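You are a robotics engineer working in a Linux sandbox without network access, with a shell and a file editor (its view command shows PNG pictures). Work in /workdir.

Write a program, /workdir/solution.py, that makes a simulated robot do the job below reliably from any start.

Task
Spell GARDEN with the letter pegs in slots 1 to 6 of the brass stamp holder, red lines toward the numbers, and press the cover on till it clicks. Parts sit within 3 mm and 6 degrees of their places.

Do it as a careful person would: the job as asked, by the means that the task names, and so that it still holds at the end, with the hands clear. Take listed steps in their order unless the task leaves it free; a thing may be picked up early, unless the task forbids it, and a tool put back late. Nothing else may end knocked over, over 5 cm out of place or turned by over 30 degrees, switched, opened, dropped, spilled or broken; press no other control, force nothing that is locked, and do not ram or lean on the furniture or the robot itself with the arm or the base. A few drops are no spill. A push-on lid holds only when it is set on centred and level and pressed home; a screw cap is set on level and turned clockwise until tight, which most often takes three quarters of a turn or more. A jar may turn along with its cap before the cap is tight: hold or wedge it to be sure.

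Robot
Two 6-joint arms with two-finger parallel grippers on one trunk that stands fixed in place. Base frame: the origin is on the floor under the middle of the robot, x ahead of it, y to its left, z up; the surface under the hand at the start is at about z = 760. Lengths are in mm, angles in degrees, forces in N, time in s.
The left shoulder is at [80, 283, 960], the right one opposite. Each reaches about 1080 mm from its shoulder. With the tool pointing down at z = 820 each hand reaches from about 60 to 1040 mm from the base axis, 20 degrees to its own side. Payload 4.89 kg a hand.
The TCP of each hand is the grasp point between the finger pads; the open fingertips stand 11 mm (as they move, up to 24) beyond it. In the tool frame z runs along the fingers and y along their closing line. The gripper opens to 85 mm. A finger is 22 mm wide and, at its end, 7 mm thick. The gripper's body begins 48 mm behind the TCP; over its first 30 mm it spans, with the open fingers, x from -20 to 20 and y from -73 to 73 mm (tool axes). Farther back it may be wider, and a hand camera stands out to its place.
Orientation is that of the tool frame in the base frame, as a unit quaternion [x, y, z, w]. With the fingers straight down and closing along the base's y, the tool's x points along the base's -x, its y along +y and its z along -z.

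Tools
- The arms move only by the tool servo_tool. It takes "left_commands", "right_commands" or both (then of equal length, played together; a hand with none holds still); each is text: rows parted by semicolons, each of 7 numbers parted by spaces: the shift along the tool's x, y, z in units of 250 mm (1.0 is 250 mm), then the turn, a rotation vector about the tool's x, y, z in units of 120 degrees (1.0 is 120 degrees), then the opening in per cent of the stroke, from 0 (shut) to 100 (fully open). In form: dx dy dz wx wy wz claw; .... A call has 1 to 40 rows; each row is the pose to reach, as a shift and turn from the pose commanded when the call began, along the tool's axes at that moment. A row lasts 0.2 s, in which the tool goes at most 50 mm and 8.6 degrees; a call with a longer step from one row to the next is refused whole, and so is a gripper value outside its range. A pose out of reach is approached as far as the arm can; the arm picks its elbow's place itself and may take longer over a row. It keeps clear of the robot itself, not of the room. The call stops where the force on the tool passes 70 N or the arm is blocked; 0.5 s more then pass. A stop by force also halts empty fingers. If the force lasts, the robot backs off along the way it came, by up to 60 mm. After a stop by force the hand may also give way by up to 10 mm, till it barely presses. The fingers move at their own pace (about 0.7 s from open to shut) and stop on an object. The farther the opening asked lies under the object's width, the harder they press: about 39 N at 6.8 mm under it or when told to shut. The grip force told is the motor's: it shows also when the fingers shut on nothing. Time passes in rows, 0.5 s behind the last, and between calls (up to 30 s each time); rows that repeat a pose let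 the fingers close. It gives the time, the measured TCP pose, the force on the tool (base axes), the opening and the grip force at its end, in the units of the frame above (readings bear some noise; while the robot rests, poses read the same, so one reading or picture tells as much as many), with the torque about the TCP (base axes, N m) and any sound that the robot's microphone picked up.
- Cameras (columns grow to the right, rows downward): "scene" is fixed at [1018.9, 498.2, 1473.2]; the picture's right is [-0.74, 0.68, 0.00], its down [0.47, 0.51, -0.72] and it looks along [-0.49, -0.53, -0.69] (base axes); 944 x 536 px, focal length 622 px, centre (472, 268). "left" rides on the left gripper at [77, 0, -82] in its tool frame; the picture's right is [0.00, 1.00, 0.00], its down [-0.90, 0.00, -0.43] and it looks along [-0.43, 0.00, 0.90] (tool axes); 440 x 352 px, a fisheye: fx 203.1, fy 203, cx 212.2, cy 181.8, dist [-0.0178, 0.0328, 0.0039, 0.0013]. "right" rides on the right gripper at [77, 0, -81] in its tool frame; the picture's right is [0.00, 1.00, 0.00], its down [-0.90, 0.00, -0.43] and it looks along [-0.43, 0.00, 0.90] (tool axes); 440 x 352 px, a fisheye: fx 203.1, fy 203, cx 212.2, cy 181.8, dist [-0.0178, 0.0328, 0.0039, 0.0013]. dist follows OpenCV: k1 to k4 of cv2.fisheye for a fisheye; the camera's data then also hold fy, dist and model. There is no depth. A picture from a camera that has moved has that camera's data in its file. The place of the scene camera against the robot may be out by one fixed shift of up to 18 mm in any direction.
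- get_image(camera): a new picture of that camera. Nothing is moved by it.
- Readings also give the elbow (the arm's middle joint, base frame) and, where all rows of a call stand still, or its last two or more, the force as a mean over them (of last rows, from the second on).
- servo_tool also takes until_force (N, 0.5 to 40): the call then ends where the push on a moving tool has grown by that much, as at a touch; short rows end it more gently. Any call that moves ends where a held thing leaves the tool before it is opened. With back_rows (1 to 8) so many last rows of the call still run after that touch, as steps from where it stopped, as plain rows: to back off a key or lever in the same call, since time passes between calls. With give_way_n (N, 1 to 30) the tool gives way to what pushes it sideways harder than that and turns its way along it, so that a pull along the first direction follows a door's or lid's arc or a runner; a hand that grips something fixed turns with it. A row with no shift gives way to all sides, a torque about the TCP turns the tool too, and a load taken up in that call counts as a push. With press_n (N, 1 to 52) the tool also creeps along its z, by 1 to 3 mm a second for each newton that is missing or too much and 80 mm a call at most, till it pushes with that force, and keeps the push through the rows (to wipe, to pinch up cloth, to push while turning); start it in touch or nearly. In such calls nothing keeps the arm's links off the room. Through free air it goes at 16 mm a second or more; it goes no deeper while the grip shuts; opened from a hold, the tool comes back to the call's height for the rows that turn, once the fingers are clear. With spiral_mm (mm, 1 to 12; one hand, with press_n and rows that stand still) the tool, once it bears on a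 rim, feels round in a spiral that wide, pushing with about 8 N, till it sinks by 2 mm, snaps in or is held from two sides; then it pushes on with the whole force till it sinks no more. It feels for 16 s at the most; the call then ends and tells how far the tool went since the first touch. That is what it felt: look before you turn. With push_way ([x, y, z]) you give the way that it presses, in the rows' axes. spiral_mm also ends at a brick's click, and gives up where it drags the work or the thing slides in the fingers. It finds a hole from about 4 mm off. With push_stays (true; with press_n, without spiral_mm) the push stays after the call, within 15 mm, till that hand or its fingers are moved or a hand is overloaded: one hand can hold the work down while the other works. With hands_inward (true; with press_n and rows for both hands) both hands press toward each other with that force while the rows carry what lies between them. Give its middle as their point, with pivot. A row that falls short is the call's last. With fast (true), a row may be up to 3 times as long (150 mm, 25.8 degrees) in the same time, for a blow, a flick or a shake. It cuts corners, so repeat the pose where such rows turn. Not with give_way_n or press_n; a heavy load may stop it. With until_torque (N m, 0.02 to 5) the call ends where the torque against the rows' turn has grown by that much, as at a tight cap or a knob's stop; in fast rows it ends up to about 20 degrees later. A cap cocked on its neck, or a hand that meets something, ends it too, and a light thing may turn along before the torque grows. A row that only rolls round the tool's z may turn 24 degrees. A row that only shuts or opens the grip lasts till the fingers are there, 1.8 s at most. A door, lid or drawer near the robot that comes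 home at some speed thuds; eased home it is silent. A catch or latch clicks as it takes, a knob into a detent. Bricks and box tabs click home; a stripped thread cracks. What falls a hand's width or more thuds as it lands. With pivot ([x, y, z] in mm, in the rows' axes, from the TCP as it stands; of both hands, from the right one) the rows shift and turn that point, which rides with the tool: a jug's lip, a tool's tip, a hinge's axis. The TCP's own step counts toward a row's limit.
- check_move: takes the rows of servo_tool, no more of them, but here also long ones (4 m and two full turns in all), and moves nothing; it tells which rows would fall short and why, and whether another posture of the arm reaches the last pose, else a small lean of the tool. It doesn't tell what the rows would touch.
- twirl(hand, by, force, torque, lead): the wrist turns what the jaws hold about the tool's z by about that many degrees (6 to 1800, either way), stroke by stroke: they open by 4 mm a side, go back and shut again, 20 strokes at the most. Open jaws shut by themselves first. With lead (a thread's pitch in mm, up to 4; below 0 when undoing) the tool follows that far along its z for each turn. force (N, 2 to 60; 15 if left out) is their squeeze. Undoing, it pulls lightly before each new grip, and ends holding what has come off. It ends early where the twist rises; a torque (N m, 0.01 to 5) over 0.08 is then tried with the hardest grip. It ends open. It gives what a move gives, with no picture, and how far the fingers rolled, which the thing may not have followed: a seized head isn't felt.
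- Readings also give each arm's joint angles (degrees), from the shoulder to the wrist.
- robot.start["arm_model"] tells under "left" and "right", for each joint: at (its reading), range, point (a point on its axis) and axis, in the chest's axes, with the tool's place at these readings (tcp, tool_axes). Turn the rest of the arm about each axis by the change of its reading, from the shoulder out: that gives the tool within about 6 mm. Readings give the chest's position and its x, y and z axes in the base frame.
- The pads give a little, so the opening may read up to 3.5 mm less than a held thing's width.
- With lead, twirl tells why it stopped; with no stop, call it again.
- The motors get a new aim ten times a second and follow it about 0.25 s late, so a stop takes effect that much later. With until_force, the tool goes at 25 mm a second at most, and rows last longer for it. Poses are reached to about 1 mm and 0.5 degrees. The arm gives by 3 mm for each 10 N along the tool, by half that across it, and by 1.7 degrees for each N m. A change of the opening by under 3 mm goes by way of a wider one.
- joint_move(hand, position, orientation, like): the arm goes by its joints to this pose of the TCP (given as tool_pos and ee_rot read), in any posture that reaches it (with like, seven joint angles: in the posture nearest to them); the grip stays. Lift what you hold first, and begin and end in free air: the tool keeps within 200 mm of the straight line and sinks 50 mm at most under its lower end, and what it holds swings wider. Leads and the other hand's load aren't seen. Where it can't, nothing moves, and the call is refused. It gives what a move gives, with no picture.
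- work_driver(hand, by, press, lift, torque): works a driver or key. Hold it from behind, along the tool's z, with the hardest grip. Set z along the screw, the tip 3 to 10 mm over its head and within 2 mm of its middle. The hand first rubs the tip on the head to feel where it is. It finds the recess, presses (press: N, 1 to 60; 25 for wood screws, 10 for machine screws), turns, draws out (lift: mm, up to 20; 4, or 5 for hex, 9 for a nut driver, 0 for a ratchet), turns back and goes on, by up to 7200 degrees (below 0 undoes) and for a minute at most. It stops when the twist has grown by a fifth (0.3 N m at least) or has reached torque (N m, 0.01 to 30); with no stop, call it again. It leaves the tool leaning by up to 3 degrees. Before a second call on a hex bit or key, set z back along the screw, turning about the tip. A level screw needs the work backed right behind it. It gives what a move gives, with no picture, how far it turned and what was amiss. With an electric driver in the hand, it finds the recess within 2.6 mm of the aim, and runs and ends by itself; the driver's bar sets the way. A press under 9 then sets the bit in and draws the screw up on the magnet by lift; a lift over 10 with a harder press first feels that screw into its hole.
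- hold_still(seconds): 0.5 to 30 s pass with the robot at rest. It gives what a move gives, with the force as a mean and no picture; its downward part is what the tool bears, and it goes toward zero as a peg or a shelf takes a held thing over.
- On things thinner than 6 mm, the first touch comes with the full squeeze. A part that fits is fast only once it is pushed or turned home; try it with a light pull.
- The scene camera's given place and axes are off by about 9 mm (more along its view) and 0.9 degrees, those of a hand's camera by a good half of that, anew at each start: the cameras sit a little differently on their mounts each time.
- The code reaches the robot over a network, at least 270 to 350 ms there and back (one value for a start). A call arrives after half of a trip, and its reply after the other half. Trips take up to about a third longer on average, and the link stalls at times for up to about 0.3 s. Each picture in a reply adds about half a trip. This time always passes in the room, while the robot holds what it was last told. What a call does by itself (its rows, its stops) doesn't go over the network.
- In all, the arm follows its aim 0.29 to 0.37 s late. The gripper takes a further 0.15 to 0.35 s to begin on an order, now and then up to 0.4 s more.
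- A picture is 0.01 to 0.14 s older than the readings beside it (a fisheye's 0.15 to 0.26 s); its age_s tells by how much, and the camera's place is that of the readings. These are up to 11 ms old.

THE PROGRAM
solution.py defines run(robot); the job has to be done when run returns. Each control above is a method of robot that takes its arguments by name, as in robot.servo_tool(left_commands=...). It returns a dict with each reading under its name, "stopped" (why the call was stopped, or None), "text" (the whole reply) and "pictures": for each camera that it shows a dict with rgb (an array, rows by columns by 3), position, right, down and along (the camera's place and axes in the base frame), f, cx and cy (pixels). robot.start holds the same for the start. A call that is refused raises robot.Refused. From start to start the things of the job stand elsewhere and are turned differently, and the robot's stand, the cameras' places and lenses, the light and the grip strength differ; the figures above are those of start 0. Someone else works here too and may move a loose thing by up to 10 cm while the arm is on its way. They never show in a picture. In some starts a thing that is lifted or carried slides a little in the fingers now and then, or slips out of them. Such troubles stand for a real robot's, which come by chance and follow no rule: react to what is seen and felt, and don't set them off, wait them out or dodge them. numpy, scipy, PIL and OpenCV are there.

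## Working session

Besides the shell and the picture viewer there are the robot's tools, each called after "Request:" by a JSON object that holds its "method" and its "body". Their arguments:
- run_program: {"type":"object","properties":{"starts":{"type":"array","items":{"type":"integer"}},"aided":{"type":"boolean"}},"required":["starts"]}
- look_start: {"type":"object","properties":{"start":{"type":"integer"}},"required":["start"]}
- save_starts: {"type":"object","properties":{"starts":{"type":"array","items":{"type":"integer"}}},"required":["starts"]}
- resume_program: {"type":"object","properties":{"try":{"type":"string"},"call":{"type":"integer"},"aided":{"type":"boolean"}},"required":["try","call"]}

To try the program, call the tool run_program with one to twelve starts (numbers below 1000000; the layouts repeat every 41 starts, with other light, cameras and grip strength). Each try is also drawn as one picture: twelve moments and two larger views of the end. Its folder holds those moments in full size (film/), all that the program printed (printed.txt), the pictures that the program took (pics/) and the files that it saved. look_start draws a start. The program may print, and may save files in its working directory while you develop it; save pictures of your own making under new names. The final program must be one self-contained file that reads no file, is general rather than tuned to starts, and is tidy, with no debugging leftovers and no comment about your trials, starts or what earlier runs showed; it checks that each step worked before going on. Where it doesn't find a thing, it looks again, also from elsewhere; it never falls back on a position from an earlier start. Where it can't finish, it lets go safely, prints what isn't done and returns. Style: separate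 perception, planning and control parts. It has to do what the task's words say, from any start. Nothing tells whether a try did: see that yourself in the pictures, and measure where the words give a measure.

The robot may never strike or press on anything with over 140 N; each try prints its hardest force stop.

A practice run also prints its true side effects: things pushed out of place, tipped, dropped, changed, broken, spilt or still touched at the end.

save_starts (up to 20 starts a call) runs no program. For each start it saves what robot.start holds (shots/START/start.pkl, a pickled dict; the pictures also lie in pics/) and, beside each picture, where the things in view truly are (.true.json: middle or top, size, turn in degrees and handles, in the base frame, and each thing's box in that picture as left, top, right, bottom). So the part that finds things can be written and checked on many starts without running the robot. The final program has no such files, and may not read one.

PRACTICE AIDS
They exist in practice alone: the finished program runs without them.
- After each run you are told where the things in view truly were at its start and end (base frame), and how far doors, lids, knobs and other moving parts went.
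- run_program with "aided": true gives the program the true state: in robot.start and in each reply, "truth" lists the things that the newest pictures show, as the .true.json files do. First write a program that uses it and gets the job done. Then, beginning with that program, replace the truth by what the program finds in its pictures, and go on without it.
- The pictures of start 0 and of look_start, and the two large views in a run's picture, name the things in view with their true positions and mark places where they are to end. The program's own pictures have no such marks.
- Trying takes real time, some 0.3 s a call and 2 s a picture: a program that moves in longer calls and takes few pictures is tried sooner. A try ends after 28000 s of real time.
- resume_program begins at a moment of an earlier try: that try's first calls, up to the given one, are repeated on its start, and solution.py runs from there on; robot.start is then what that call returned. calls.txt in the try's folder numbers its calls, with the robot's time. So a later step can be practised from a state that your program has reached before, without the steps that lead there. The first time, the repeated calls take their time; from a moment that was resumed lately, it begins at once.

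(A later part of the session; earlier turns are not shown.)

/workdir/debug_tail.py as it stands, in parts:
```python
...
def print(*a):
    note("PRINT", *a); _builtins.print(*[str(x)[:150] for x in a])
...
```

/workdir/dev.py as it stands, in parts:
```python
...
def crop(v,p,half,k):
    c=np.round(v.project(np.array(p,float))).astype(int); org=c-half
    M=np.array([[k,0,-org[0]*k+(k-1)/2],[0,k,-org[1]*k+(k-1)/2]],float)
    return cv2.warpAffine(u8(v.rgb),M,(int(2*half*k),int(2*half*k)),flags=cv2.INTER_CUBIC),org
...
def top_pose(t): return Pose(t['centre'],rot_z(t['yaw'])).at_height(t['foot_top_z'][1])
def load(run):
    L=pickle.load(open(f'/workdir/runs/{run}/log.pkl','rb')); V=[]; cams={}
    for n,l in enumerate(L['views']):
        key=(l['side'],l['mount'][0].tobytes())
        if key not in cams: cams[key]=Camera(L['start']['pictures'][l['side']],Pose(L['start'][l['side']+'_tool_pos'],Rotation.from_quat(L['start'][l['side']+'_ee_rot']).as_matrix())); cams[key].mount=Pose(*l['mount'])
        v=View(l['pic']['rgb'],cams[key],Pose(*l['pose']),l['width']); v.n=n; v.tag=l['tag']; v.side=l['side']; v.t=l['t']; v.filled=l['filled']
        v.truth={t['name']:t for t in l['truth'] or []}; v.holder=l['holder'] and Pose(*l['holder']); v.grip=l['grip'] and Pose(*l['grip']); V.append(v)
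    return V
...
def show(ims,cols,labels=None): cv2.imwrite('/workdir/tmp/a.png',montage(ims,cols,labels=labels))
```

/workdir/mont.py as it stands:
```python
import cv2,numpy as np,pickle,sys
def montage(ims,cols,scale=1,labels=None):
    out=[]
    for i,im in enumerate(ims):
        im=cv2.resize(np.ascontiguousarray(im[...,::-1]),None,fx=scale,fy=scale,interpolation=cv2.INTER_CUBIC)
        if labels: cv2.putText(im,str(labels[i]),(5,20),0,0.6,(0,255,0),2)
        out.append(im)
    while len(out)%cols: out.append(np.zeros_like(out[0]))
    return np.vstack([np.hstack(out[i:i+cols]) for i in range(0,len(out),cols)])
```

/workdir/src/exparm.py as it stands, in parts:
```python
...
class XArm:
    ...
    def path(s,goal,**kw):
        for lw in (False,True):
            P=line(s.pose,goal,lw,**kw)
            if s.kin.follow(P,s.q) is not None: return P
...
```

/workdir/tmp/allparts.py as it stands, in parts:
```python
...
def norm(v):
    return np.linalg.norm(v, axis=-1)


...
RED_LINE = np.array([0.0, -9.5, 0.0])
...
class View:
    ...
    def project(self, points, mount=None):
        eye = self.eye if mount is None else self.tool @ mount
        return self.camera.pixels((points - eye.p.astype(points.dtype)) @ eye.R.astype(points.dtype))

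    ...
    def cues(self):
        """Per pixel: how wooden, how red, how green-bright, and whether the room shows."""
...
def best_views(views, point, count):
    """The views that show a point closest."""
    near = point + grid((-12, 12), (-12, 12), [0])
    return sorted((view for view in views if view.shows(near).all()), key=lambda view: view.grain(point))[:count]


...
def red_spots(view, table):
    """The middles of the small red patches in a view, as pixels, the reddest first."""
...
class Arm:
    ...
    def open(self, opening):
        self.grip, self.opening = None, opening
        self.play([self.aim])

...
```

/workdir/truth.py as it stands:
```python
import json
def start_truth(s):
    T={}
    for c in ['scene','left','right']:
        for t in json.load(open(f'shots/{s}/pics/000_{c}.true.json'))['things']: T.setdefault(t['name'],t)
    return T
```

View /workdir/tmp/a.png

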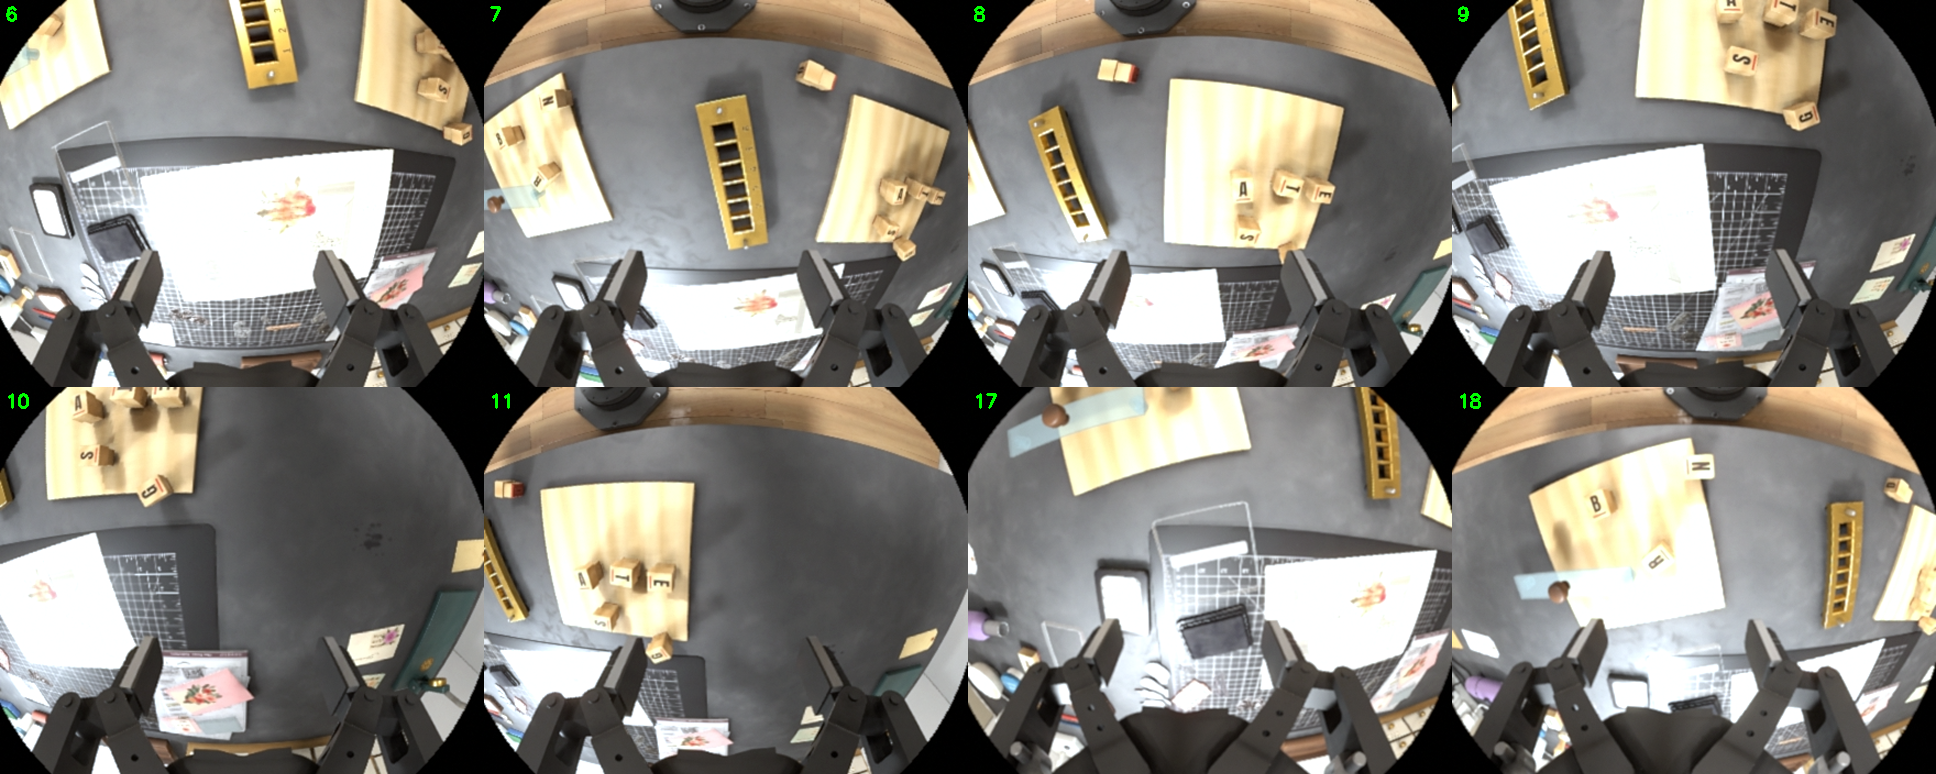

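```bash
cd /workdir && cat > t29.py <<'E'
from dev import *
runs=[r.split('/')[-1] for p in sys.argv[1:] for r in sorted(glob.glob(f'runs/{p}*')) if os.path.exists(r+'/log.pkl')]
ims=[];lab=[]
for run in runs:
    V=load(run); W=[v for v in V if 'first_survey/overviews' in v.tag]; T={}
    for v in W: T.update(v.truth)
    out=[];k=0
    for name,t in T.items():
        if 'peg' not in name or t['tilt']>5: continue
        pose=top_pose(t); red=pose(RED_LINE); best=0
        for v in best_views(W,red,3):
            c=v.project(red).round().astype(int); best=max(best,v.cues[c[1]-2:c[1]+3,c[0]-2:c[0]+3,1].max())
        hit=sum(norm(px-v.project(red))<4 for v in W for _,_,px in red_spots(v,760))
        out.append('%s %.2f/%d'%(name[7],best,hit))
        if k<2: ims.append(crop(best_views(W,red,1)[0],pose.p,20,5)[0]); lab.append(run[4:]); k+=1
    print(run,' '.join(out))
show(ims,8,lab)
pickle.dump(None,open('tmp/x','wb'))
E
python t29.py 017 014 013
```

```text
017_start43 g 0.71/2 a 0.71/2 r 0.76/2 d 0.83/1 n 0.51/1 b 0.58/3 s 0.83/3 t 0.69/3
017_start45 g 0.94/2 a 0.94/2 r 0.60/1 d 0.82/2 e 0.79/2 s 0.91/4 t 0.90/3 b 0.64/1
017_start46 g 0.69/1 a 0.08/1 r 0.10/0 e 0.51/1 n 0.04/0 s 0.74/1 t 0.48/2 b 0.37/0
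017_start47 a 0.47/1 d 0.52/3 e 0.51/2 n 0.64/2 s 0.77/2 t 0.75/3 b 0.64/3
017_start49 g 0.82/1 a 0.78/2 r 0.93/2 e 0.77/1 b 1.00/2 s 0.89/4 t 0.88/2
017_start51 g 0.57/2 a 0.41/3 d 0.72/2 s 0.80/4 t 0.94/2 b 0.82/2
017_start53 a 0.75/2 r 0.67/2 d 0.80/2 e 0.72/4 n 0.71/1 b 0.81/2 s 0.73/3 t 0.67/2
017_start55 a 0.76/2 r 0.63/2 d 0.65/2 n 0.68/1 s 0.72/3 t 0.59/1 b 0.68/2
014_start11 g 0.69/1 a 0.61/2 r 0.64/1 d 0.74/2 e 0.67/2 n 0.62/1 s 0.81/2 t 0.69/1 b 0.71/2
014_start9 g 0.62/2 a 0.62/1 r 0.78/2 d 0.53/2 e 0.51/2 n 0.61/2 b 0.77/1 s 0.64/2 t 0.60/1
013_start0 d 0.64/3 e 0.46/1 n 0.53/1 s 0.75/1 t 0.91/3 b 0.46/2
013_start13 g 0.70/1 r 0.73/1 d 0.71/1 n 0.60/2 b 0.59/1 s 0.59/3 t 0.49/1
013_start36 g 0.88/2 a 0.60/2 r 0.77/2 d 0.77/1 e 0.52/2 s 0.73/2 b 0.82/2 t 0.71/4
```

View /workdir/tmp/a.png

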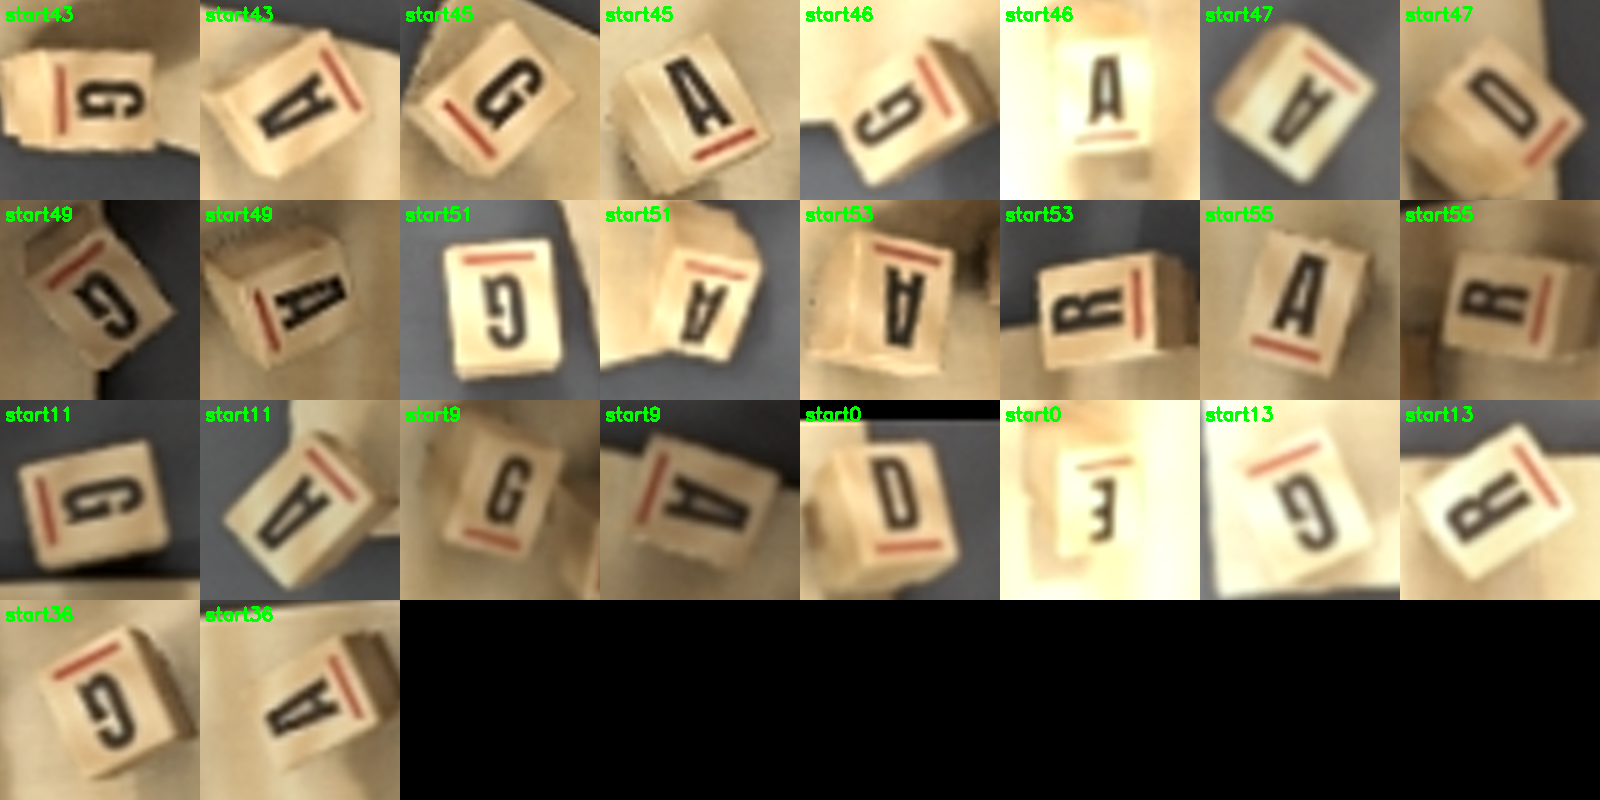

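```bash
cd /workdir && ls && wc -l parts/* && cat parts/c_views.py && cat parts/e_pegs.py
```

```text
__pycache__
build.sh
buildf.sh
crop.py
debug_tail.py
dev.py
ed.py
explib.py
faults.py
lab.py
mont.py
parts
pics
rep.py
runs
shots
solution.py
src
start0
t1.py
t10.py
t11.py
t12.py
t13.py
t14.py
t15.py
t16.py
t17.py
t18.py
t19.py
t2.py
t20.py
t21.py
t22.py
t23.py
t24.py
t25.py
t26.py
t27.py
t28.py
t29.py
t3.py
t4.py
t5.py
t6.py
t7.py
t8.py
t9.py
tmp
truth.py
vis0.py
  155 parts/a_geometry.py
   64 parts/b_shapes.py
  271 parts/c_views.py
  163 parts/d_holder.py
  316 parts/e_pegs.py
  330 parts/f_planning.py
  106 parts/g_control.py
  470 parts/h_job.py
 1875 total


# ======================================================================================
# Perception: pictures and the fitting of shapes to them
# ======================================================================================

class Camera:
    """A hand's fisheye camera; mount is its pose in the tool frame."""

    FIELD = 60.0

    def __init__(self, picture, tool):
        axes = np.array([picture["right"], picture["down"], picture["along"]]).T
        self.given_mount = tool.inv() @ Pose(picture["position"], Rotation.from_matrix(axes).as_matrix())
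        self.mount = self.given_mount
        self.focal = np.array([picture["f"], picture["fy"]], np.float32)
        self.centre = np.array([picture["cx"], picture["cy"]], np.float32)
        self.dist = np.array(picture["dist"], np.float32)
        rows, columns = picture["rgb"].shape[:2]
        self.rays = self.directions(grid(range(rows), range(columns))[:, ::-1]).reshape(rows, columns, 3)
        self.field = np.pad(np.float32(self.rays[3:-3, 3:-3, 2] > np.cos(np.radians(self.FIELD))), 3)

    def spread(self, angle):
        k, square = self.dist, angle * angle
        return angle * (1 + square * (k[0] + square * (k[1] + square * (k[2] + square * k[3]))))

    def pixels(self, points):
        radius = np.sqrt(points[..., 0] ** 2 + points[..., 1] ** 2) + 1e-6
        scale = self.spread(np.arctan2(radius, points[..., 2])) / radius
        return points[..., :2] * scale[..., None] * self.focal + self.centre

    def directions(self, pixels):
        flat = (pixels - self.centre) / self.focal
        angles = np.linspace(0, np.pi / 2, 400)
        angle = np.interp(norm(flat), self.spread(angles), angles)[..., None]
        return np.concatenate([unit(flat) * np.sin(angle), np.cos(angle)], -1)


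def sample(image, pixels):
    """The image's values at these (column, row) places; zero outside it."""
    places = pixels.reshape(-1, 2).astype(np.float32)
    padded = np.resize(places, (len(places) // 512 + 1, 512, 2))
    values = cv2.remap(image, padded, None, cv2.INTER_LINEAR).reshape((-1,) + image.shape[2:])
    return values[:len(places)].reshape(pixels.shape[:-1] + image.shape[2:])


def blurred(image, sigma):
    return cv2.GaussianBlur(image, (0, 0), sigma)


def ramp(value, low, high):
    """0 at low, 1 at high, level beyond them."""
    return np.clip((value - low) / (high - low), 0, 1)


def tint(rgb, weights):
    """A mix of the colour channels, as a share of the brightness."""
    return rgb @ np.float32(weights) / (rgb.max(-1) + 30)


REDNESS, WARMTH, YELLOWNESS, BLUENESS = (1, -2, 1), (1, 0, -1), (0, 1, -1), (-1, 0.6, 0.4)


class View:
    """A picture from a hand, with the tool's pose and opening at that time."""

    def __init__(self, rgb, camera, tool, opening):
        self.camera, self.tool, self.gripper = camera, tool, hand(round(opening))[:7].grown(0.5)
        self.rgb = self.balanced(rgb.astype(np.float32))

    @staticmethod
    def balanced(rgb):
        """Take out the colour cast: the table and the gripper are grey."""
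        greyish = (np.ptp(rgb, axis=2) < 0.25 * rgb.max(2)) & (rgb.max(2) > 30) & (rgb.max(2) < 170)
        if greyish.sum() < 500:
            return rgb
        cast = np.median(rgb[greyish] / rgb[greyish].mean(1, keepdims=True), axis=0)
        return np.minimum(rgb * (cast.max() / cast), 255)

    @property
    def eye(self):
        return self.tool @ self.camera.mount

    def project(self, points, mount=None):
        eye = self.eye if mount is None else self.tool @ mount
        return self.camera.pixels((points - eye.p.astype(points.dtype)) @ eye.R.astype(points.dtype))

    def ray(self, pixel):
        return self.eye.R @ self.camera.directions(np.asarray(pixel, float))

    def meet(self, pixel, z):
        """Where the pixel's ray comes to this height."""
        ray = self.ray(pixel)
        return self.eye.p + ray * (z - self.eye.p[2]) / min(ray[2], -0.05)

    @cached_property
    def open_field(self):
        """1 where the picture shows the room, 0 where it shows the hand or the lens's rim."""
        mount, rays = self.camera.mount, self.camera.rays[::2, ::2]
        hidden = self.gripper.hide(mount.p, mount(300 * rays.reshape(-1, 3))).reshape(rays.shape[:2])
        return cv2.resize(np.float32(~hidden), self.rgb.shape[1::-1]) * self.camera.field

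    @cached_property
    def cues(self):
        """Per pixel: how wooden, how red, how green-bright, and whether the room shows."""
        redness = tint(blurred(self.rgb, 0.7), REDNESS)
        around = (cv2.medianBlur(np.uint8(np.clip(128 + 250 * redness, 0, 255)), 15) - np.float32(128)) / 250
        red = ramp(redness - np.clip(around, -0.15, 0.1), 0.02, 0.25)
        wooden = ramp(tint(self.rgb, WARMTH), 0.04, 0.14) * ramp(redness, 0.3, 0.15)
        wooden = np.maximum(wooden, 0.7 * ramp(self.rgb[..., 0], 240, 252))
        return np.dstack([wooden, red, blurred(self.rgb[..., 1], 0.8), self.open_field])

    @cached_property
    def slopes(self):
        """Per pixel: the gradients of brightness and of warmth, along columns and rows."""
        rgb = blurred(self.rgb, 1.0)
        layers = [np.log(rgb[..., 1] + 25), 2 * tint(rgb, WARMTH)]
        return np.dstack([slope for layer in layers for slope in np.gradient(layer)[::-1]])

    def grain(self, point):
        """The size of a pixel at this point."""
        return norm(point - self.eye.p) / self.camera.focal[0]

    def shows(self, points, screens=NOTHING):
        hidden = (self.gripper.at(self.tool) + screens).hide(self.eye.p, points)
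        return (sample(self.camera.field, self.project(points)) > 0.9) & ~hidden

    def level_patch(self, z):
        """A square of points at this height over which the view looks; rows run along x."""
        ticks = np.arange(-240, 240, 2.5)
        return grid(ticks, ticks, [0]).reshape(len(ticks), -1, 3) + self.meet((self.camera.centre[0], 130), z)

    def colours_at(self, points):
        pixels = self.project(points)
        return sample(blurred(self.rgb, 0.8), pixels), sample(self.open_field, pixels) > 0.9


def best_views(views, point, count):
    """The views that show a point closest."""
    near = point + grid((-12, 12), (-12, 12), [0])
    return sorted((view for view in views if view.shows(near).all()), key=lambda view: view.grain(point))[:count]


class Outline:
    """Points on a thing's edges, and the rule by which an edge shows in a picture.

    Each point has a tangent and the normals of the two faces that meet there. contrast
    rates the step between the colours just inside and just outside the edge.
    """

    def __init__(self, edges, spacing, contrast, rim_only=False, solid=NOTHING):
        rows = []
        for a, b, one, two in np.array(edges, float):
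            count = max(1, round(norm(b - a) / spacing))
            rows += [(a + (b - a) * (i + 1) / (count + 1), unit(b - a), one, two) for i in range(count)]
        self.points, self.tangents, self.one, self.two = np.array(rows).transpose(1, 0, 2)
        self.contrast, self.rim_only, self.solid = contrast, rim_only, solid.grown(-0.3)

    def marks(self, view, pose, reach, screens=NOTHING):
        """Look across each visible edge point for the edge, up to reach pixels away."""
        eye = pose.inv()(view.eye.p)
        one, two = (np.sum((eye - self.points) * normal, 1) > 0 for normal in (self.one, self.two))
        seen = (one ^ two if self.rim_only else one | two) & ~self.solid.hide(eye, self.points)
        seen &= view.shows(pose(self.points), screens + view.gripper.grown(2.0).at(view.tool))
        points, tangents = self.points[seen], self.tangents[seen]
        outward = np.where(one[:, None], self.two, self.one)[seen]
        pixels = view.project(pose(points))
        along = view.project(pose(points + tangents)) - pixels
        across = unit(along[:, ::-1] * [1, -1])
        across *= np.sign(np.sum(across * (view.project(pose(points + outward)) - pixels), 1))[:, None]
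        steps = np.arange(-reach - 1.75, reach + 1.76, 0.25)
        places = pixels[:, None] + steps[:, None] * across[:, None]
        colours = np.mean([sample(view.rgb, places + k * along[:, None]) for k in (-1.5, 0, 1.5)], 0)
        rating, steps = self.contrast(colours[:, :-6], colours[:, 6:]), steps[3:-3]
        best = (rating * (1 - 0.5 * (steps / (reach + 1)) ** 2)).argmax(1)
        peak = rating[np.arange(len(best)), best]
        weight = np.clip(rating - 0.7 * peak[:, None], 0, None) * (np.abs(steps - steps[best, None]) < 1.3)
        offset = weight @ steps / (weight.sum(1) + 1e-6)
        found = (peak > 4) & (np.abs(steps[best]) <= reach)
        return Marks(view, points, pixels + offset[:, None] * across, across, found * ramp(peak, 0, 20))


@dataclass
class Marks:
    """Edge points of a shape and the pixels at which a view shows them."""
    view: View
    points: np.ndarray
    pixels: np.ndarray
    across: np.ndarray
    weight: np.ndarray

    def misses(self, pose, mount=None):
        return np.sum((self.view.project(pose(self.points), mount) - self.pixels) * self.across, 1)

    def __call__(self, pose, mount=None):
        return self.misses(pose, mount) * self.weight / 0.5

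    def hits(self, pose):
        return (self.weight > 0) & (np.abs(self.misses(pose)) < 1.0)


def box_edges(solid):
    """The edges of upright boxes, each as (start, end, normal, normal)."""
    edges = []
    for centre, half in zip(solid.centres, solid.halves):
        for k, (s, t) in itertools.product(range(3), grid((-1, 1), (-1, 1))):
            along, one, two = np.roll(np.eye(3), k, 0) * [[1], [s], [t]]
            middle = centre + (one + two) * half
            edges.append((middle - along * half, middle + along * half, one, two))
    return edges


def settle(residuals, spread, step):
    """Improve a step so that it zeroes the residuals, outliers aside; spread is its likely size."""
    free = np.diag(spread)[np.flatnonzero(spread)]
    x, here = np.linalg.lstsq(free.T, step, rcond=None)[0], residuals(step)
    if not here.any():
        return step
    J = np.transpose([(residuals(step + 0.02 * way) - here) / 0.02 for way in free])
    change = np.zeros(len(free))
    for _ in range(12):
        left = here + J @ change
        weight = 1 / (1 + (left / max(1.0, 2 * np.median(np.abs(left[here != 0])))) ** 2)
        change = -np.linalg.solve(J.T * weight @ J + np.eye(len(free)), J.T * weight @ here + x)
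    return step + change @ free


def fit(pose, spread, reaches, measure):
    """Move a pose to agree with the terms that measure(pose, reach) gives, in ever narrower bands.

    spread is the likely error of the pose: three shifts and three turns, in its own axes.
    """
    def moved(step):
        return pose @ Pose().nudged(step)

    step = np.zeros(6)
    for reach in reaches:
        terms = measure(moved(step), reach)
        step = settle(lambda s: np.concatenate([term(moved(s)) for term in terms]), spread, step)
    return moved(step)


def agreement(outline, views, pose, screens=NOTHING):
    """The share of the visible edge points that lie on edges in the pictures."""
    hits = np.concatenate([outline.marks(view, pose, 2.0, screens).hits(pose) for view in views])
    return hits.sum() / max(len(hits), 20)


def best_match(points, *cues):
    """The level pose that suits all cues best, up to a half turn, and how well.

    A cue is a layer over the points and a pattern, a function of the thing's own x and y.
    """
    ticks = np.arange(-100, 100.1, points[1, 0, 0] - points[0, 0, 0])
    x, y = np.meshgrid(ticks, ticks, indexing="ij")
    scores = []
    for yaw in np.radians(np.arange(0, 180, 3)):
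        u, v = x * np.cos(yaw) + y * np.sin(yaw), y * np.cos(yaw) - x * np.sin(yaw)
        scores.append(np.prod([cv2.filter2D(np.float32(layer), -1, np.float32(pattern(u, v))).clip(0)
                               for layer, pattern in cues], 0))
    turn, row, column = np.unravel_index(np.argmax(scores), np.shape(scores))
    return Pose(points[row, column], rot_z(3 * turn)), scores[turn][row, column] ** (1 / len(cues))


def patch(inside, outside):
    """A pattern that averages over one region and takes off the average over another."""
    return inside / inside.sum() - outside / outside.sum()


def within(u, v, half_u, half_v):
    return (np.abs(u) < half_u) & (np.abs(v) < half_v)


# ======================================================================================
# Perception: the pegs
# ======================================================================================

@dataclass(eq=False)
class Peg:
    """A peg as last seen; letter is None while its face is unread."""
    pose: Pose
    letter: str | None
    likeness: float = 0.0
    evidence: float = 0.0
    examined: bool = False

    @property
    def middle(self):
        return self.pose(PEG_MIDDLE)

    @property
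    def solid(self):
        return PEG.at(self.pose)

    @property
    def upright(self):
        return self.pose.R[2, 2] > 0.985


FACE_STEP = 0.75
FACE_X, FACE_Y = FACE_STEP * np.arange(-11, 12), FACE_STEP * np.arange(-15, 16)
FACE_POINTS = grid(FACE_X, FACE_Y, [0])


@lru_cache(maxsize=None)
def print_on(letter):
    """How much the print darkens a peg's face, on a grid four times as fine as FACE_POINTS."""
    if letter is None:
        return np.mean([print_on(each) for each in GLYPHS], 0)
    x, y = np.meshgrid(np.linspace(FACE_X[0], FACE_X[-1], 4 * len(FACE_X) - 3),
                       np.linspace(FACE_Y[0], FACE_Y[-1], 4 * len(FACE_Y) - 3), indexing="ij")
    points, away = np.dstack([x, y - GLYPH_MIDDLE]), np.inf
    for stroke in GLYPHS[letter]:
        for a, b in itertools.pairwise(np.array(stroke, float)):
            share = np.clip((points - a) @ (b - a) / norm(b - a) ** 2, 0, 1)
            away = np.minimum(away, norm(points - a - share[..., None] * (b - a)))
    ink = ramp(np.maximum(away - GLYPH_STROKE / 2, np.abs(points[..., 1]) - GLYPH_HEIGHT / 2), 0.1, -0.1)
    line = ramp(np.maximum(np.abs(x) - 7.1, np.abs(y - RED_LINE[1]) - 0.8), 0.1, -0.1)
    return np.float32(ink + 0.75 * line)


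def expected_face(letter, blur_x, blur_y):
    fine = cv2.GaussianBlur(print_on(letter), (0, 0), sigmaX=4 * blur_y / FACE_STEP, sigmaY=4 * blur_x / FACE_STEP)
    return -fine[::4, ::4].ravel()


def standard(values):
    return unit(values - values.mean(-1, keepdims=True))


class FaceMatch:
    """Compares the face of a peg in one view with the print of a letter, shading aside."""

    def __init__(self, view, pose, screens=NOTHING):
        self.view = view
        seen = view.shows(pose(FACE_POINTS), screens)
        facing = unit(view.eye.p - pose.p) @ pose.R[:, 2]
        self.usable = facing > 0.3 and seen.mean() > 0.8
        if self.usable:
            self.seen = seen
            pixels_per_mm = norm(view.project(pose(np.eye(3)[:2])) - view.project(pose.p))
            self.blur, self.sharpness = 0.9 / pixels_per_mm, np.sqrt(pixels_per_mm.prod())
            x, y, _ = FACE_POINTS[seen].T
            self.shading = np.linalg.qr(np.c_[np.ones(len(x)), x, y, x * y])[0]

    def detail(self, values):
        return unit(values - self.shading @ (values @ self.shading))

    def observed(self, pose):
        """The print on the face: its brightness as a share of what it would be without the strokes."""
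        face = sample(self.view.rgb, self.view.project(pose(FACE_POINTS)))[:, 1].reshape(len(FACE_X), -1) + 5
        blank = cv2.morphologyEx(face, cv2.MORPH_CLOSE, cv2.getStructuringElement(cv2.MORPH_ELLIPSE, (9, 15)))
        return self.detail((face / blank).ravel()[self.seen])

    def likeness(self, pose):
        """The best correlation with each letter, within a small shift."""
        seen = np.array([self.observed(pose @ Pose(shift)) for shift in 0.3 * grid(range(-3, 4), range(-3, 4), [0])])
        return np.array([(seen @ self.expected(letter)).max() for letter in GLYPHS])

    def expected(self, letter):
        return self.detail(expected_face(letter, *self.blur)[self.seen])

    def term(self, letter):
        expected = self.expected(letter)
        return lambda pose: 25 * self.sharpness * (self.observed(pose) - expected)


def face_matches(views, pose, screens=NOTHING):
    return [match for match in (FaceMatch(view, pose, screens) for view in views) if match.usable]


def read_letter(views, pose, screens=NOTHING):
    """The letter on a peg's face and its likeness, or None where the views leave it in doubt."""
    matches = face_matches(views, pose, screens)
    if not matches:
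        return None, 0.0
    likeness = np.average([match.likeness(pose) for match in matches], 0, [match.sharpness ** 4 for match in matches])
    second, best = np.sort(likeness)[-2:]
    sure = best > 0.85 and 1 - second > 1.25 * (1 - best) and max(match.sharpness for match in matches) > 0.55
    return list(GLYPHS)[likeness.argmax()] if sure else None, best


PEG_EDGES = [edge for edge in box_edges(PEG[:1]) + box_edges(PEG[1:]) if np.abs(edge[0][:2]).max() > 12
             or min(edge[0][2], edge[1][2]) < -HEAD_LENGTH]
PEG_OUTLINE = Outline(PEG_EDGES, 4.0, lambda inner, outer: norm(inner - outer) / 1.5, solid=PEG)


def fit_peg(views, pose, letter, spread, reaches=(3, 2, 2), screens=NOTHING):
    def measure(at, reach):
        faces = [match.term(letter) for match in face_matches(views, at, screens)]
        return faces + [PEG_OUTLINE.marks(view, at, reach, screens) for view in views]
    return fit(pose, spread, reaches, measure)


EDGE_PROBES = np.array([[a + share * (b - a) for share in (0.2, 0.5, 0.8)] for a, b, _, _ in PEG_EDGES])
WOOD_PROBES = np.vstack([grid((-w, w), (-7, 7), z) for w, z in ((10.5, (-4, -14)), (9, (-23, -31)))]
                        + [grid((-5.5, 5.5), (-w, w), z) for w, z in ((13, (-4, -14)), (11, (-23, -31)))])
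FOOT_PROBES = grid((-6, 0, 6), (-8, 0, 8), [-PEG_LENGTH])
RIM_PROBES = np.vstack([grid((-9, 9), (-7, 0, 7), [1 - PEG_LENGTH]), grid((-5, 0, 5), (-11, 11), [1 - PEG_LENGTH])])
LINE_PROBES = RED_LINE + grid((-4, 0, 4), [0], [0])
PRINT_CHOICE = np.flatnonzero((np.abs(FACE_POINTS[:, :2] / FACE_STEP % 3) < 0.5).all(1))
PRINT_LOOK = standard(expected_face(None, 1.3, 1.3)[PRINT_CHOICE])


def peg_evidence(view, R, p):
    """How well a view bears out each of many peg poses: above zero for, below zero against."""
    R, p = np.float32(R), np.float32(p)
    eye = np.einsum("ni,nij->nj", np.float32(view.eye.p) - p, R)
    solid = PEG.grown(-0.4)

    def probe(points):
        pixels = view.project(np.float32(points) @ R.transpose(0, 2, 1) + p[:, None])
        cues = sample(view.cues, pixels)
        return pixels, cues, (cues[..., 3] > 0.9) & ~solid.hide(eye[:, None], points)

    def mean(values, seen):
        return (values * seen).sum(1) / (seen.sum(1) + 1e-3)

    pixels, _, seen = probe(EDGE_PROBES.reshape(-1, 3))
    pixels, seen = pixels.reshape(len(p), -1, 3, 2), seen.reshape(len(p), -1, 3)
    along = pixels[:, :, 2] - pixels[:, :, 0]
    slopes = (sample(view.slopes, pixels) * seen[..., None]).sum(2) / (seen.sum(2)[..., None] + 1e-3)
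    steep = norm(slopes[..., 0::2] * unit(along)[..., 1:] - slopes[..., 1::2] * unit(along)[..., :1])
    edges = mean(steep / (steep + 0.05) - 0.4, seen.sum(2) * norm(along))
    _, cues, seen = probe(WOOD_PROBES)
    wood = mean(cues[..., 0] - 1, seen)
    _, cues, seen = probe(RIM_PROBES)
    rim = mean(cues[..., 1] - 0.1, seen) * (R[:, 2, 2] < 0.9)
    facing = unit(eye - PEG_MIDDLE)[:, 2]
    _, cues, seen = probe(FOOT_PROBES)
    foot = mean(cues[..., 1] - 0.6, seen) * ramp(-facing, 0.1, 0.45)
    _, cues, seen = probe(FACE_POINTS[PRINT_CHOICE])
    face = (standard(cues[..., 2]) @ PRINT_LOOK - 0.5) * ramp(seen.mean(1), 0.7, 0.9)
    _, cues, seen = probe(LINE_PROBES)
    face = (face + 0.3 * mean(cues[..., 1] - 0.2, seen)) * ramp(facing, 0.15, 0.5)
    return 3 * edges + 2 * wood + 0.5 * rim + 1.5 * foot + 2 * face


def evidence_for(views, pose):
    return np.mean([max(peg_evidence(view, pose.R[None], pose.p[None])[0], -0.5) for view in views])


def red_spots(view, table):
    """The middles of the small red patches in a view, as pixels, the reddest first."""
    red = (view.cues[..., 1] > 0.35) & (view.rgb[..., 0] - view.rgb[..., 2] > 20) & (view.open_field > 0.9)
    _, _, stats, middles = cv2.connectedComponentsWithStats(np.uint8(red))
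    spots = []
    for area, pixel in zip(stats[1:, cv2.CC_STAT_AREA], middles[1:]):
        grain = view.grain(view.meet(pixel, table + 25))
        if area >= 4 and 6 < area * grain ** 2 < 700 and grain < 1.8:
            spots.append((grain, view, pixel))
    return spots


def turns(leans, rolls, yaws):
    return Rotation.from_euler("ZYZ", grid(yaws, leans, rolls), degrees=True).as_matrix()


STANDING = turns([0], [0], range(0, 360, 12))
FALLEN = np.concatenate([turns([25, 55, 87], range(0, 360, 90), range(0, 360, 15)), turns([180], [0], range(0, 180, 15))])


def guesses(view, pixel, levels, attitudes):
    """Poses of a peg resting on one of these levels that put one of its red parts at this pixel."""
    eye, ray = view.eye.p, view.ray(pixel)
    lowest = (attitudes[:, 2] @ PEG.corners.reshape(-1, 3).T).min(1)
    rim = RED_FOOT + UP + attitudes[:, 2] * [9, 11, 0]
    R, p = [], []
    for anchor, shown in ((RED_LINE, -ray @ attitudes[..., 2].T > 0.1), (RED_FOOT, ray @ attitudes[..., 2].T > 0.1),
                          (rim, (np.abs(ray @ attitudes[..., 2].T) < 0.6) & (attitudes[:, 2, 2] < 0.9))):
        arm = np.einsum("nij,nj->ni", attitudes, np.broadcast_to(anchor, rim.shape))
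        for level in levels:
            R.append(attitudes[shown])
            p.append((eye + ray * ((level - lowest + arm[:, 2] - eye[2]) / ray[2])[:, None] - arm)[shown])
    return np.concatenate(R), np.concatenate(p)


def search_peg(views, R, p, spread):
    """The pose best borne out near the guesses, by trying ever smaller random changes."""
    random, score = np.random.default_rng(0), np.zeros(0)
    kept_R, kept_p = R[:0], p[:0]
    for keep, scale in ((12, 1.0), (8, 0.7), (4, 0.5), (2, 0.3), (1, 0.0)):
        score = np.r_[score, np.mean([np.maximum(peg_evidence(view, R, p), -0.5) for view in views], 0)]
        best = np.argsort(-score)[:keep]
        kept_R, kept_p, score = np.r_[kept_R, R][best], np.r_[kept_p, p][best], score[best]
        if score[0] < -0.25:
            break
        parent = np.arange(200) % len(best)
        step = random.normal(size=(200, 6)) * spread * scale
        R = Rotation.from_rotvec(step[:, 3:], degrees=True).as_matrix() @ kept_R[parent]
        p = kept_p[parent] + (kept_R[parent] - R) @ PEG_MIDDLE + step[:, :3]
    return Pose(kept_p[0], kept_R[0]), score[0]


def refine_peg(views, pose, screens=NOTHING, height_doubt=2.0):
    """Fit a peg closely and read it."""
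    if pose.R[2, 2] > 0.985:
        pose, spread = Pose(pose.p, rot_z(pose.yaw)), [3, 3, height_doubt, 0, 0, 6]
    else:
        spread = [3, 3, 3, 5, 5, 5]
    pose = fit_peg(views, pose, None, spread, screens=screens)
    options = [Pose(pose.p, pose.R @ rot_z(turn)) for turn in (0, 180)]
    pose = max(options, key=lambda option: read_letter(views, option, screens)[1])
    pose = fit_peg(views, pose, read_letter(views, pose, screens)[0], spread, (2, 2), screens)
    return Peg(pose, *read_letter(views, pose, screens), evidence_for(views, pose))


def find_pegs(views, table, wanted, holder, filled):
    """The loose pegs in these views, among the places that wanted(point) accepts."""
    spots = sorted((spot for view in views for spot in red_spots(view, table)), key=lambda spot: spot[0])
    seated = sum((RED_STRIPE.at(holder @ seat(slot)) for slot in filled), NOTHING)
    pegs = []
    for attitudes, spread in ((STANDING, [1.5, 1.5, 0.7, 0, 0, 5]), (FALLEN, [2, 2, 1, 4, 4, 7])):
        for _, view, pixel in spots:
            point, sight = view.meet(pixel, table + 25), (view.eye.p, view.meet(pixel, table)[None])
            if not wanted(point) or sum((peg.solid for peg in pegs), seated).grown(3.0).hide(*sight)[0]:
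                continue
            levels = [0, BOARD_HEIGHT] + [HOLDER_HEIGHT, PEG_LENGTH] * HOLDER.at(holder).grown(20).hide(*sight).sum()
            chosen = best_views(views, point, 3) or [view]
            pose, score = search_peg(chosen, *guesses(view, pixel, table + np.array(levels), attitudes), np.array(spread))
            if score > 0.3:
                peg = refine_peg(chosen, pose)
                believed = peg.likeness > 0.85 or attitudes is FALLEN and peg.evidence > 0.6
                believed &= peg.upright or not HOLDER.at(holder).grown(5.0).hold(peg.middle)
                taken = [other.middle for other in pegs] + [(holder @ seat(slot))(PEG_MIDDLE) for slot in filled]
                if believed and all(norm(peg.middle - middle) > 18 for middle in taken):
                    pegs.append(peg)
    return pegs


def confirm_peg(view, peg, table, screens=NOTHING):
    """The peg fitted anew to one close view, or None if it is no longer there."""
    if peg.upright:
        standing = [peg.pose.at_height(level + PEG_LENGTH) for level in (table, table + BOARD_HEIGHT)]
        seen = max((refine_peg([view], pose, screens, 0.0) for pose in standing),
                   key=lambda option: option.likeness - norm(option.middle - peg.middle) / 300)
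        seen = seen if seen.letter else refine_peg([view], peg.pose, screens)
        return seen if seen.letter and norm(seen.middle - peg.middle) < 10 else None
    pose = fit_peg([view], peg.pose, peg.letter, [1, 1, 1, 2, 2, 2], screens=screens)
    evidence = evidence_for([view], pose)
    return Peg(pose, peg.letter, peg.likeness, evidence, peg.examined) if evidence > 0.4 else None


def find_held_peg(view, expected, letter):
    """The pose of a held peg, which may have slid down between the pads; None if it doesn't show its letter."""
    for match in face_matches([view], expected):
        misfit = match.term(letter)
        pose = min((expected @ Pose([0, 0, -slide]) for slide in range(-5, 11)), key=lambda at: norm(misfit(at)))
        pose = fit(pose, [0.15, 0.7, 2, 0, 0, 1], range(3), lambda *_: [misfit])
        if face_likeness([view], pose, letter) > 0.83:
            return pose
    return None


def face_likeness(views, pose, letter):
    """How like this letter the face is in the view that shows it best; zero if none shows it."""
    return max((match.likeness(pose)[list(GLYPHS).index(letter)] for match in face_matches(views, pose)), default=0.0)


def letters_seated(views, holder, filled):
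    return {slot: face_likeness(views, holder @ seat(slot), WORD[slot]) for slot in filled}


def track_holder(view, holder, filled, screens=NOTHING):
    """The holder's pose fitted anew to one view, or None if it has left its place."""
    outline = holder_outline(filled)

    def share(pose):
        return agreement(outline, [view], pose, screens)

    pose = max((fit_outline(outline, [view], holder, [1.5, 1.5, 0, 0, 0, 0.3], reaches, screens)
                for reaches in ((2, 2, 2), (5, 3, 2, 2))), key=share)
    by_whole_slots = max(share(pose @ Pose([SLOT_PITCH * count, 0, 0])) for count in (-2, -1, 1, 2))
    return pose if share(pose) > max(0.65, by_whole_slots - 0.04) else None


def find_holder(view, table, filled):
    """The holder's pose, if this view shows it."""
    body, score = spot_holder(view, table, filled)
    outline, rated = holder_outline(filled), []
    body = fit_outline(HOLDER_BODY, [view], body, [6, 6, 2 if filled else 8, 0, 0, 3], (10, 6, 3, 2))
    for pose in both_ways(body):
        pose = fit_outline(outline, [view], pose, [1, 1, 1, 0, 0, 1], (2, 2))
        letters = letters_seated([view], pose, filled).values()
        rated.append((agreement(outline, [view], pose) + sum(letters) / len(WORD), agreement(outline, [view], pose), pose))
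    _, share, pose = max(rated, key=lambda entry: entry[0])
    return pose.at_height(table + HOLDER_HEIGHT) if score > 0.25 and share > 0.6 else None
```

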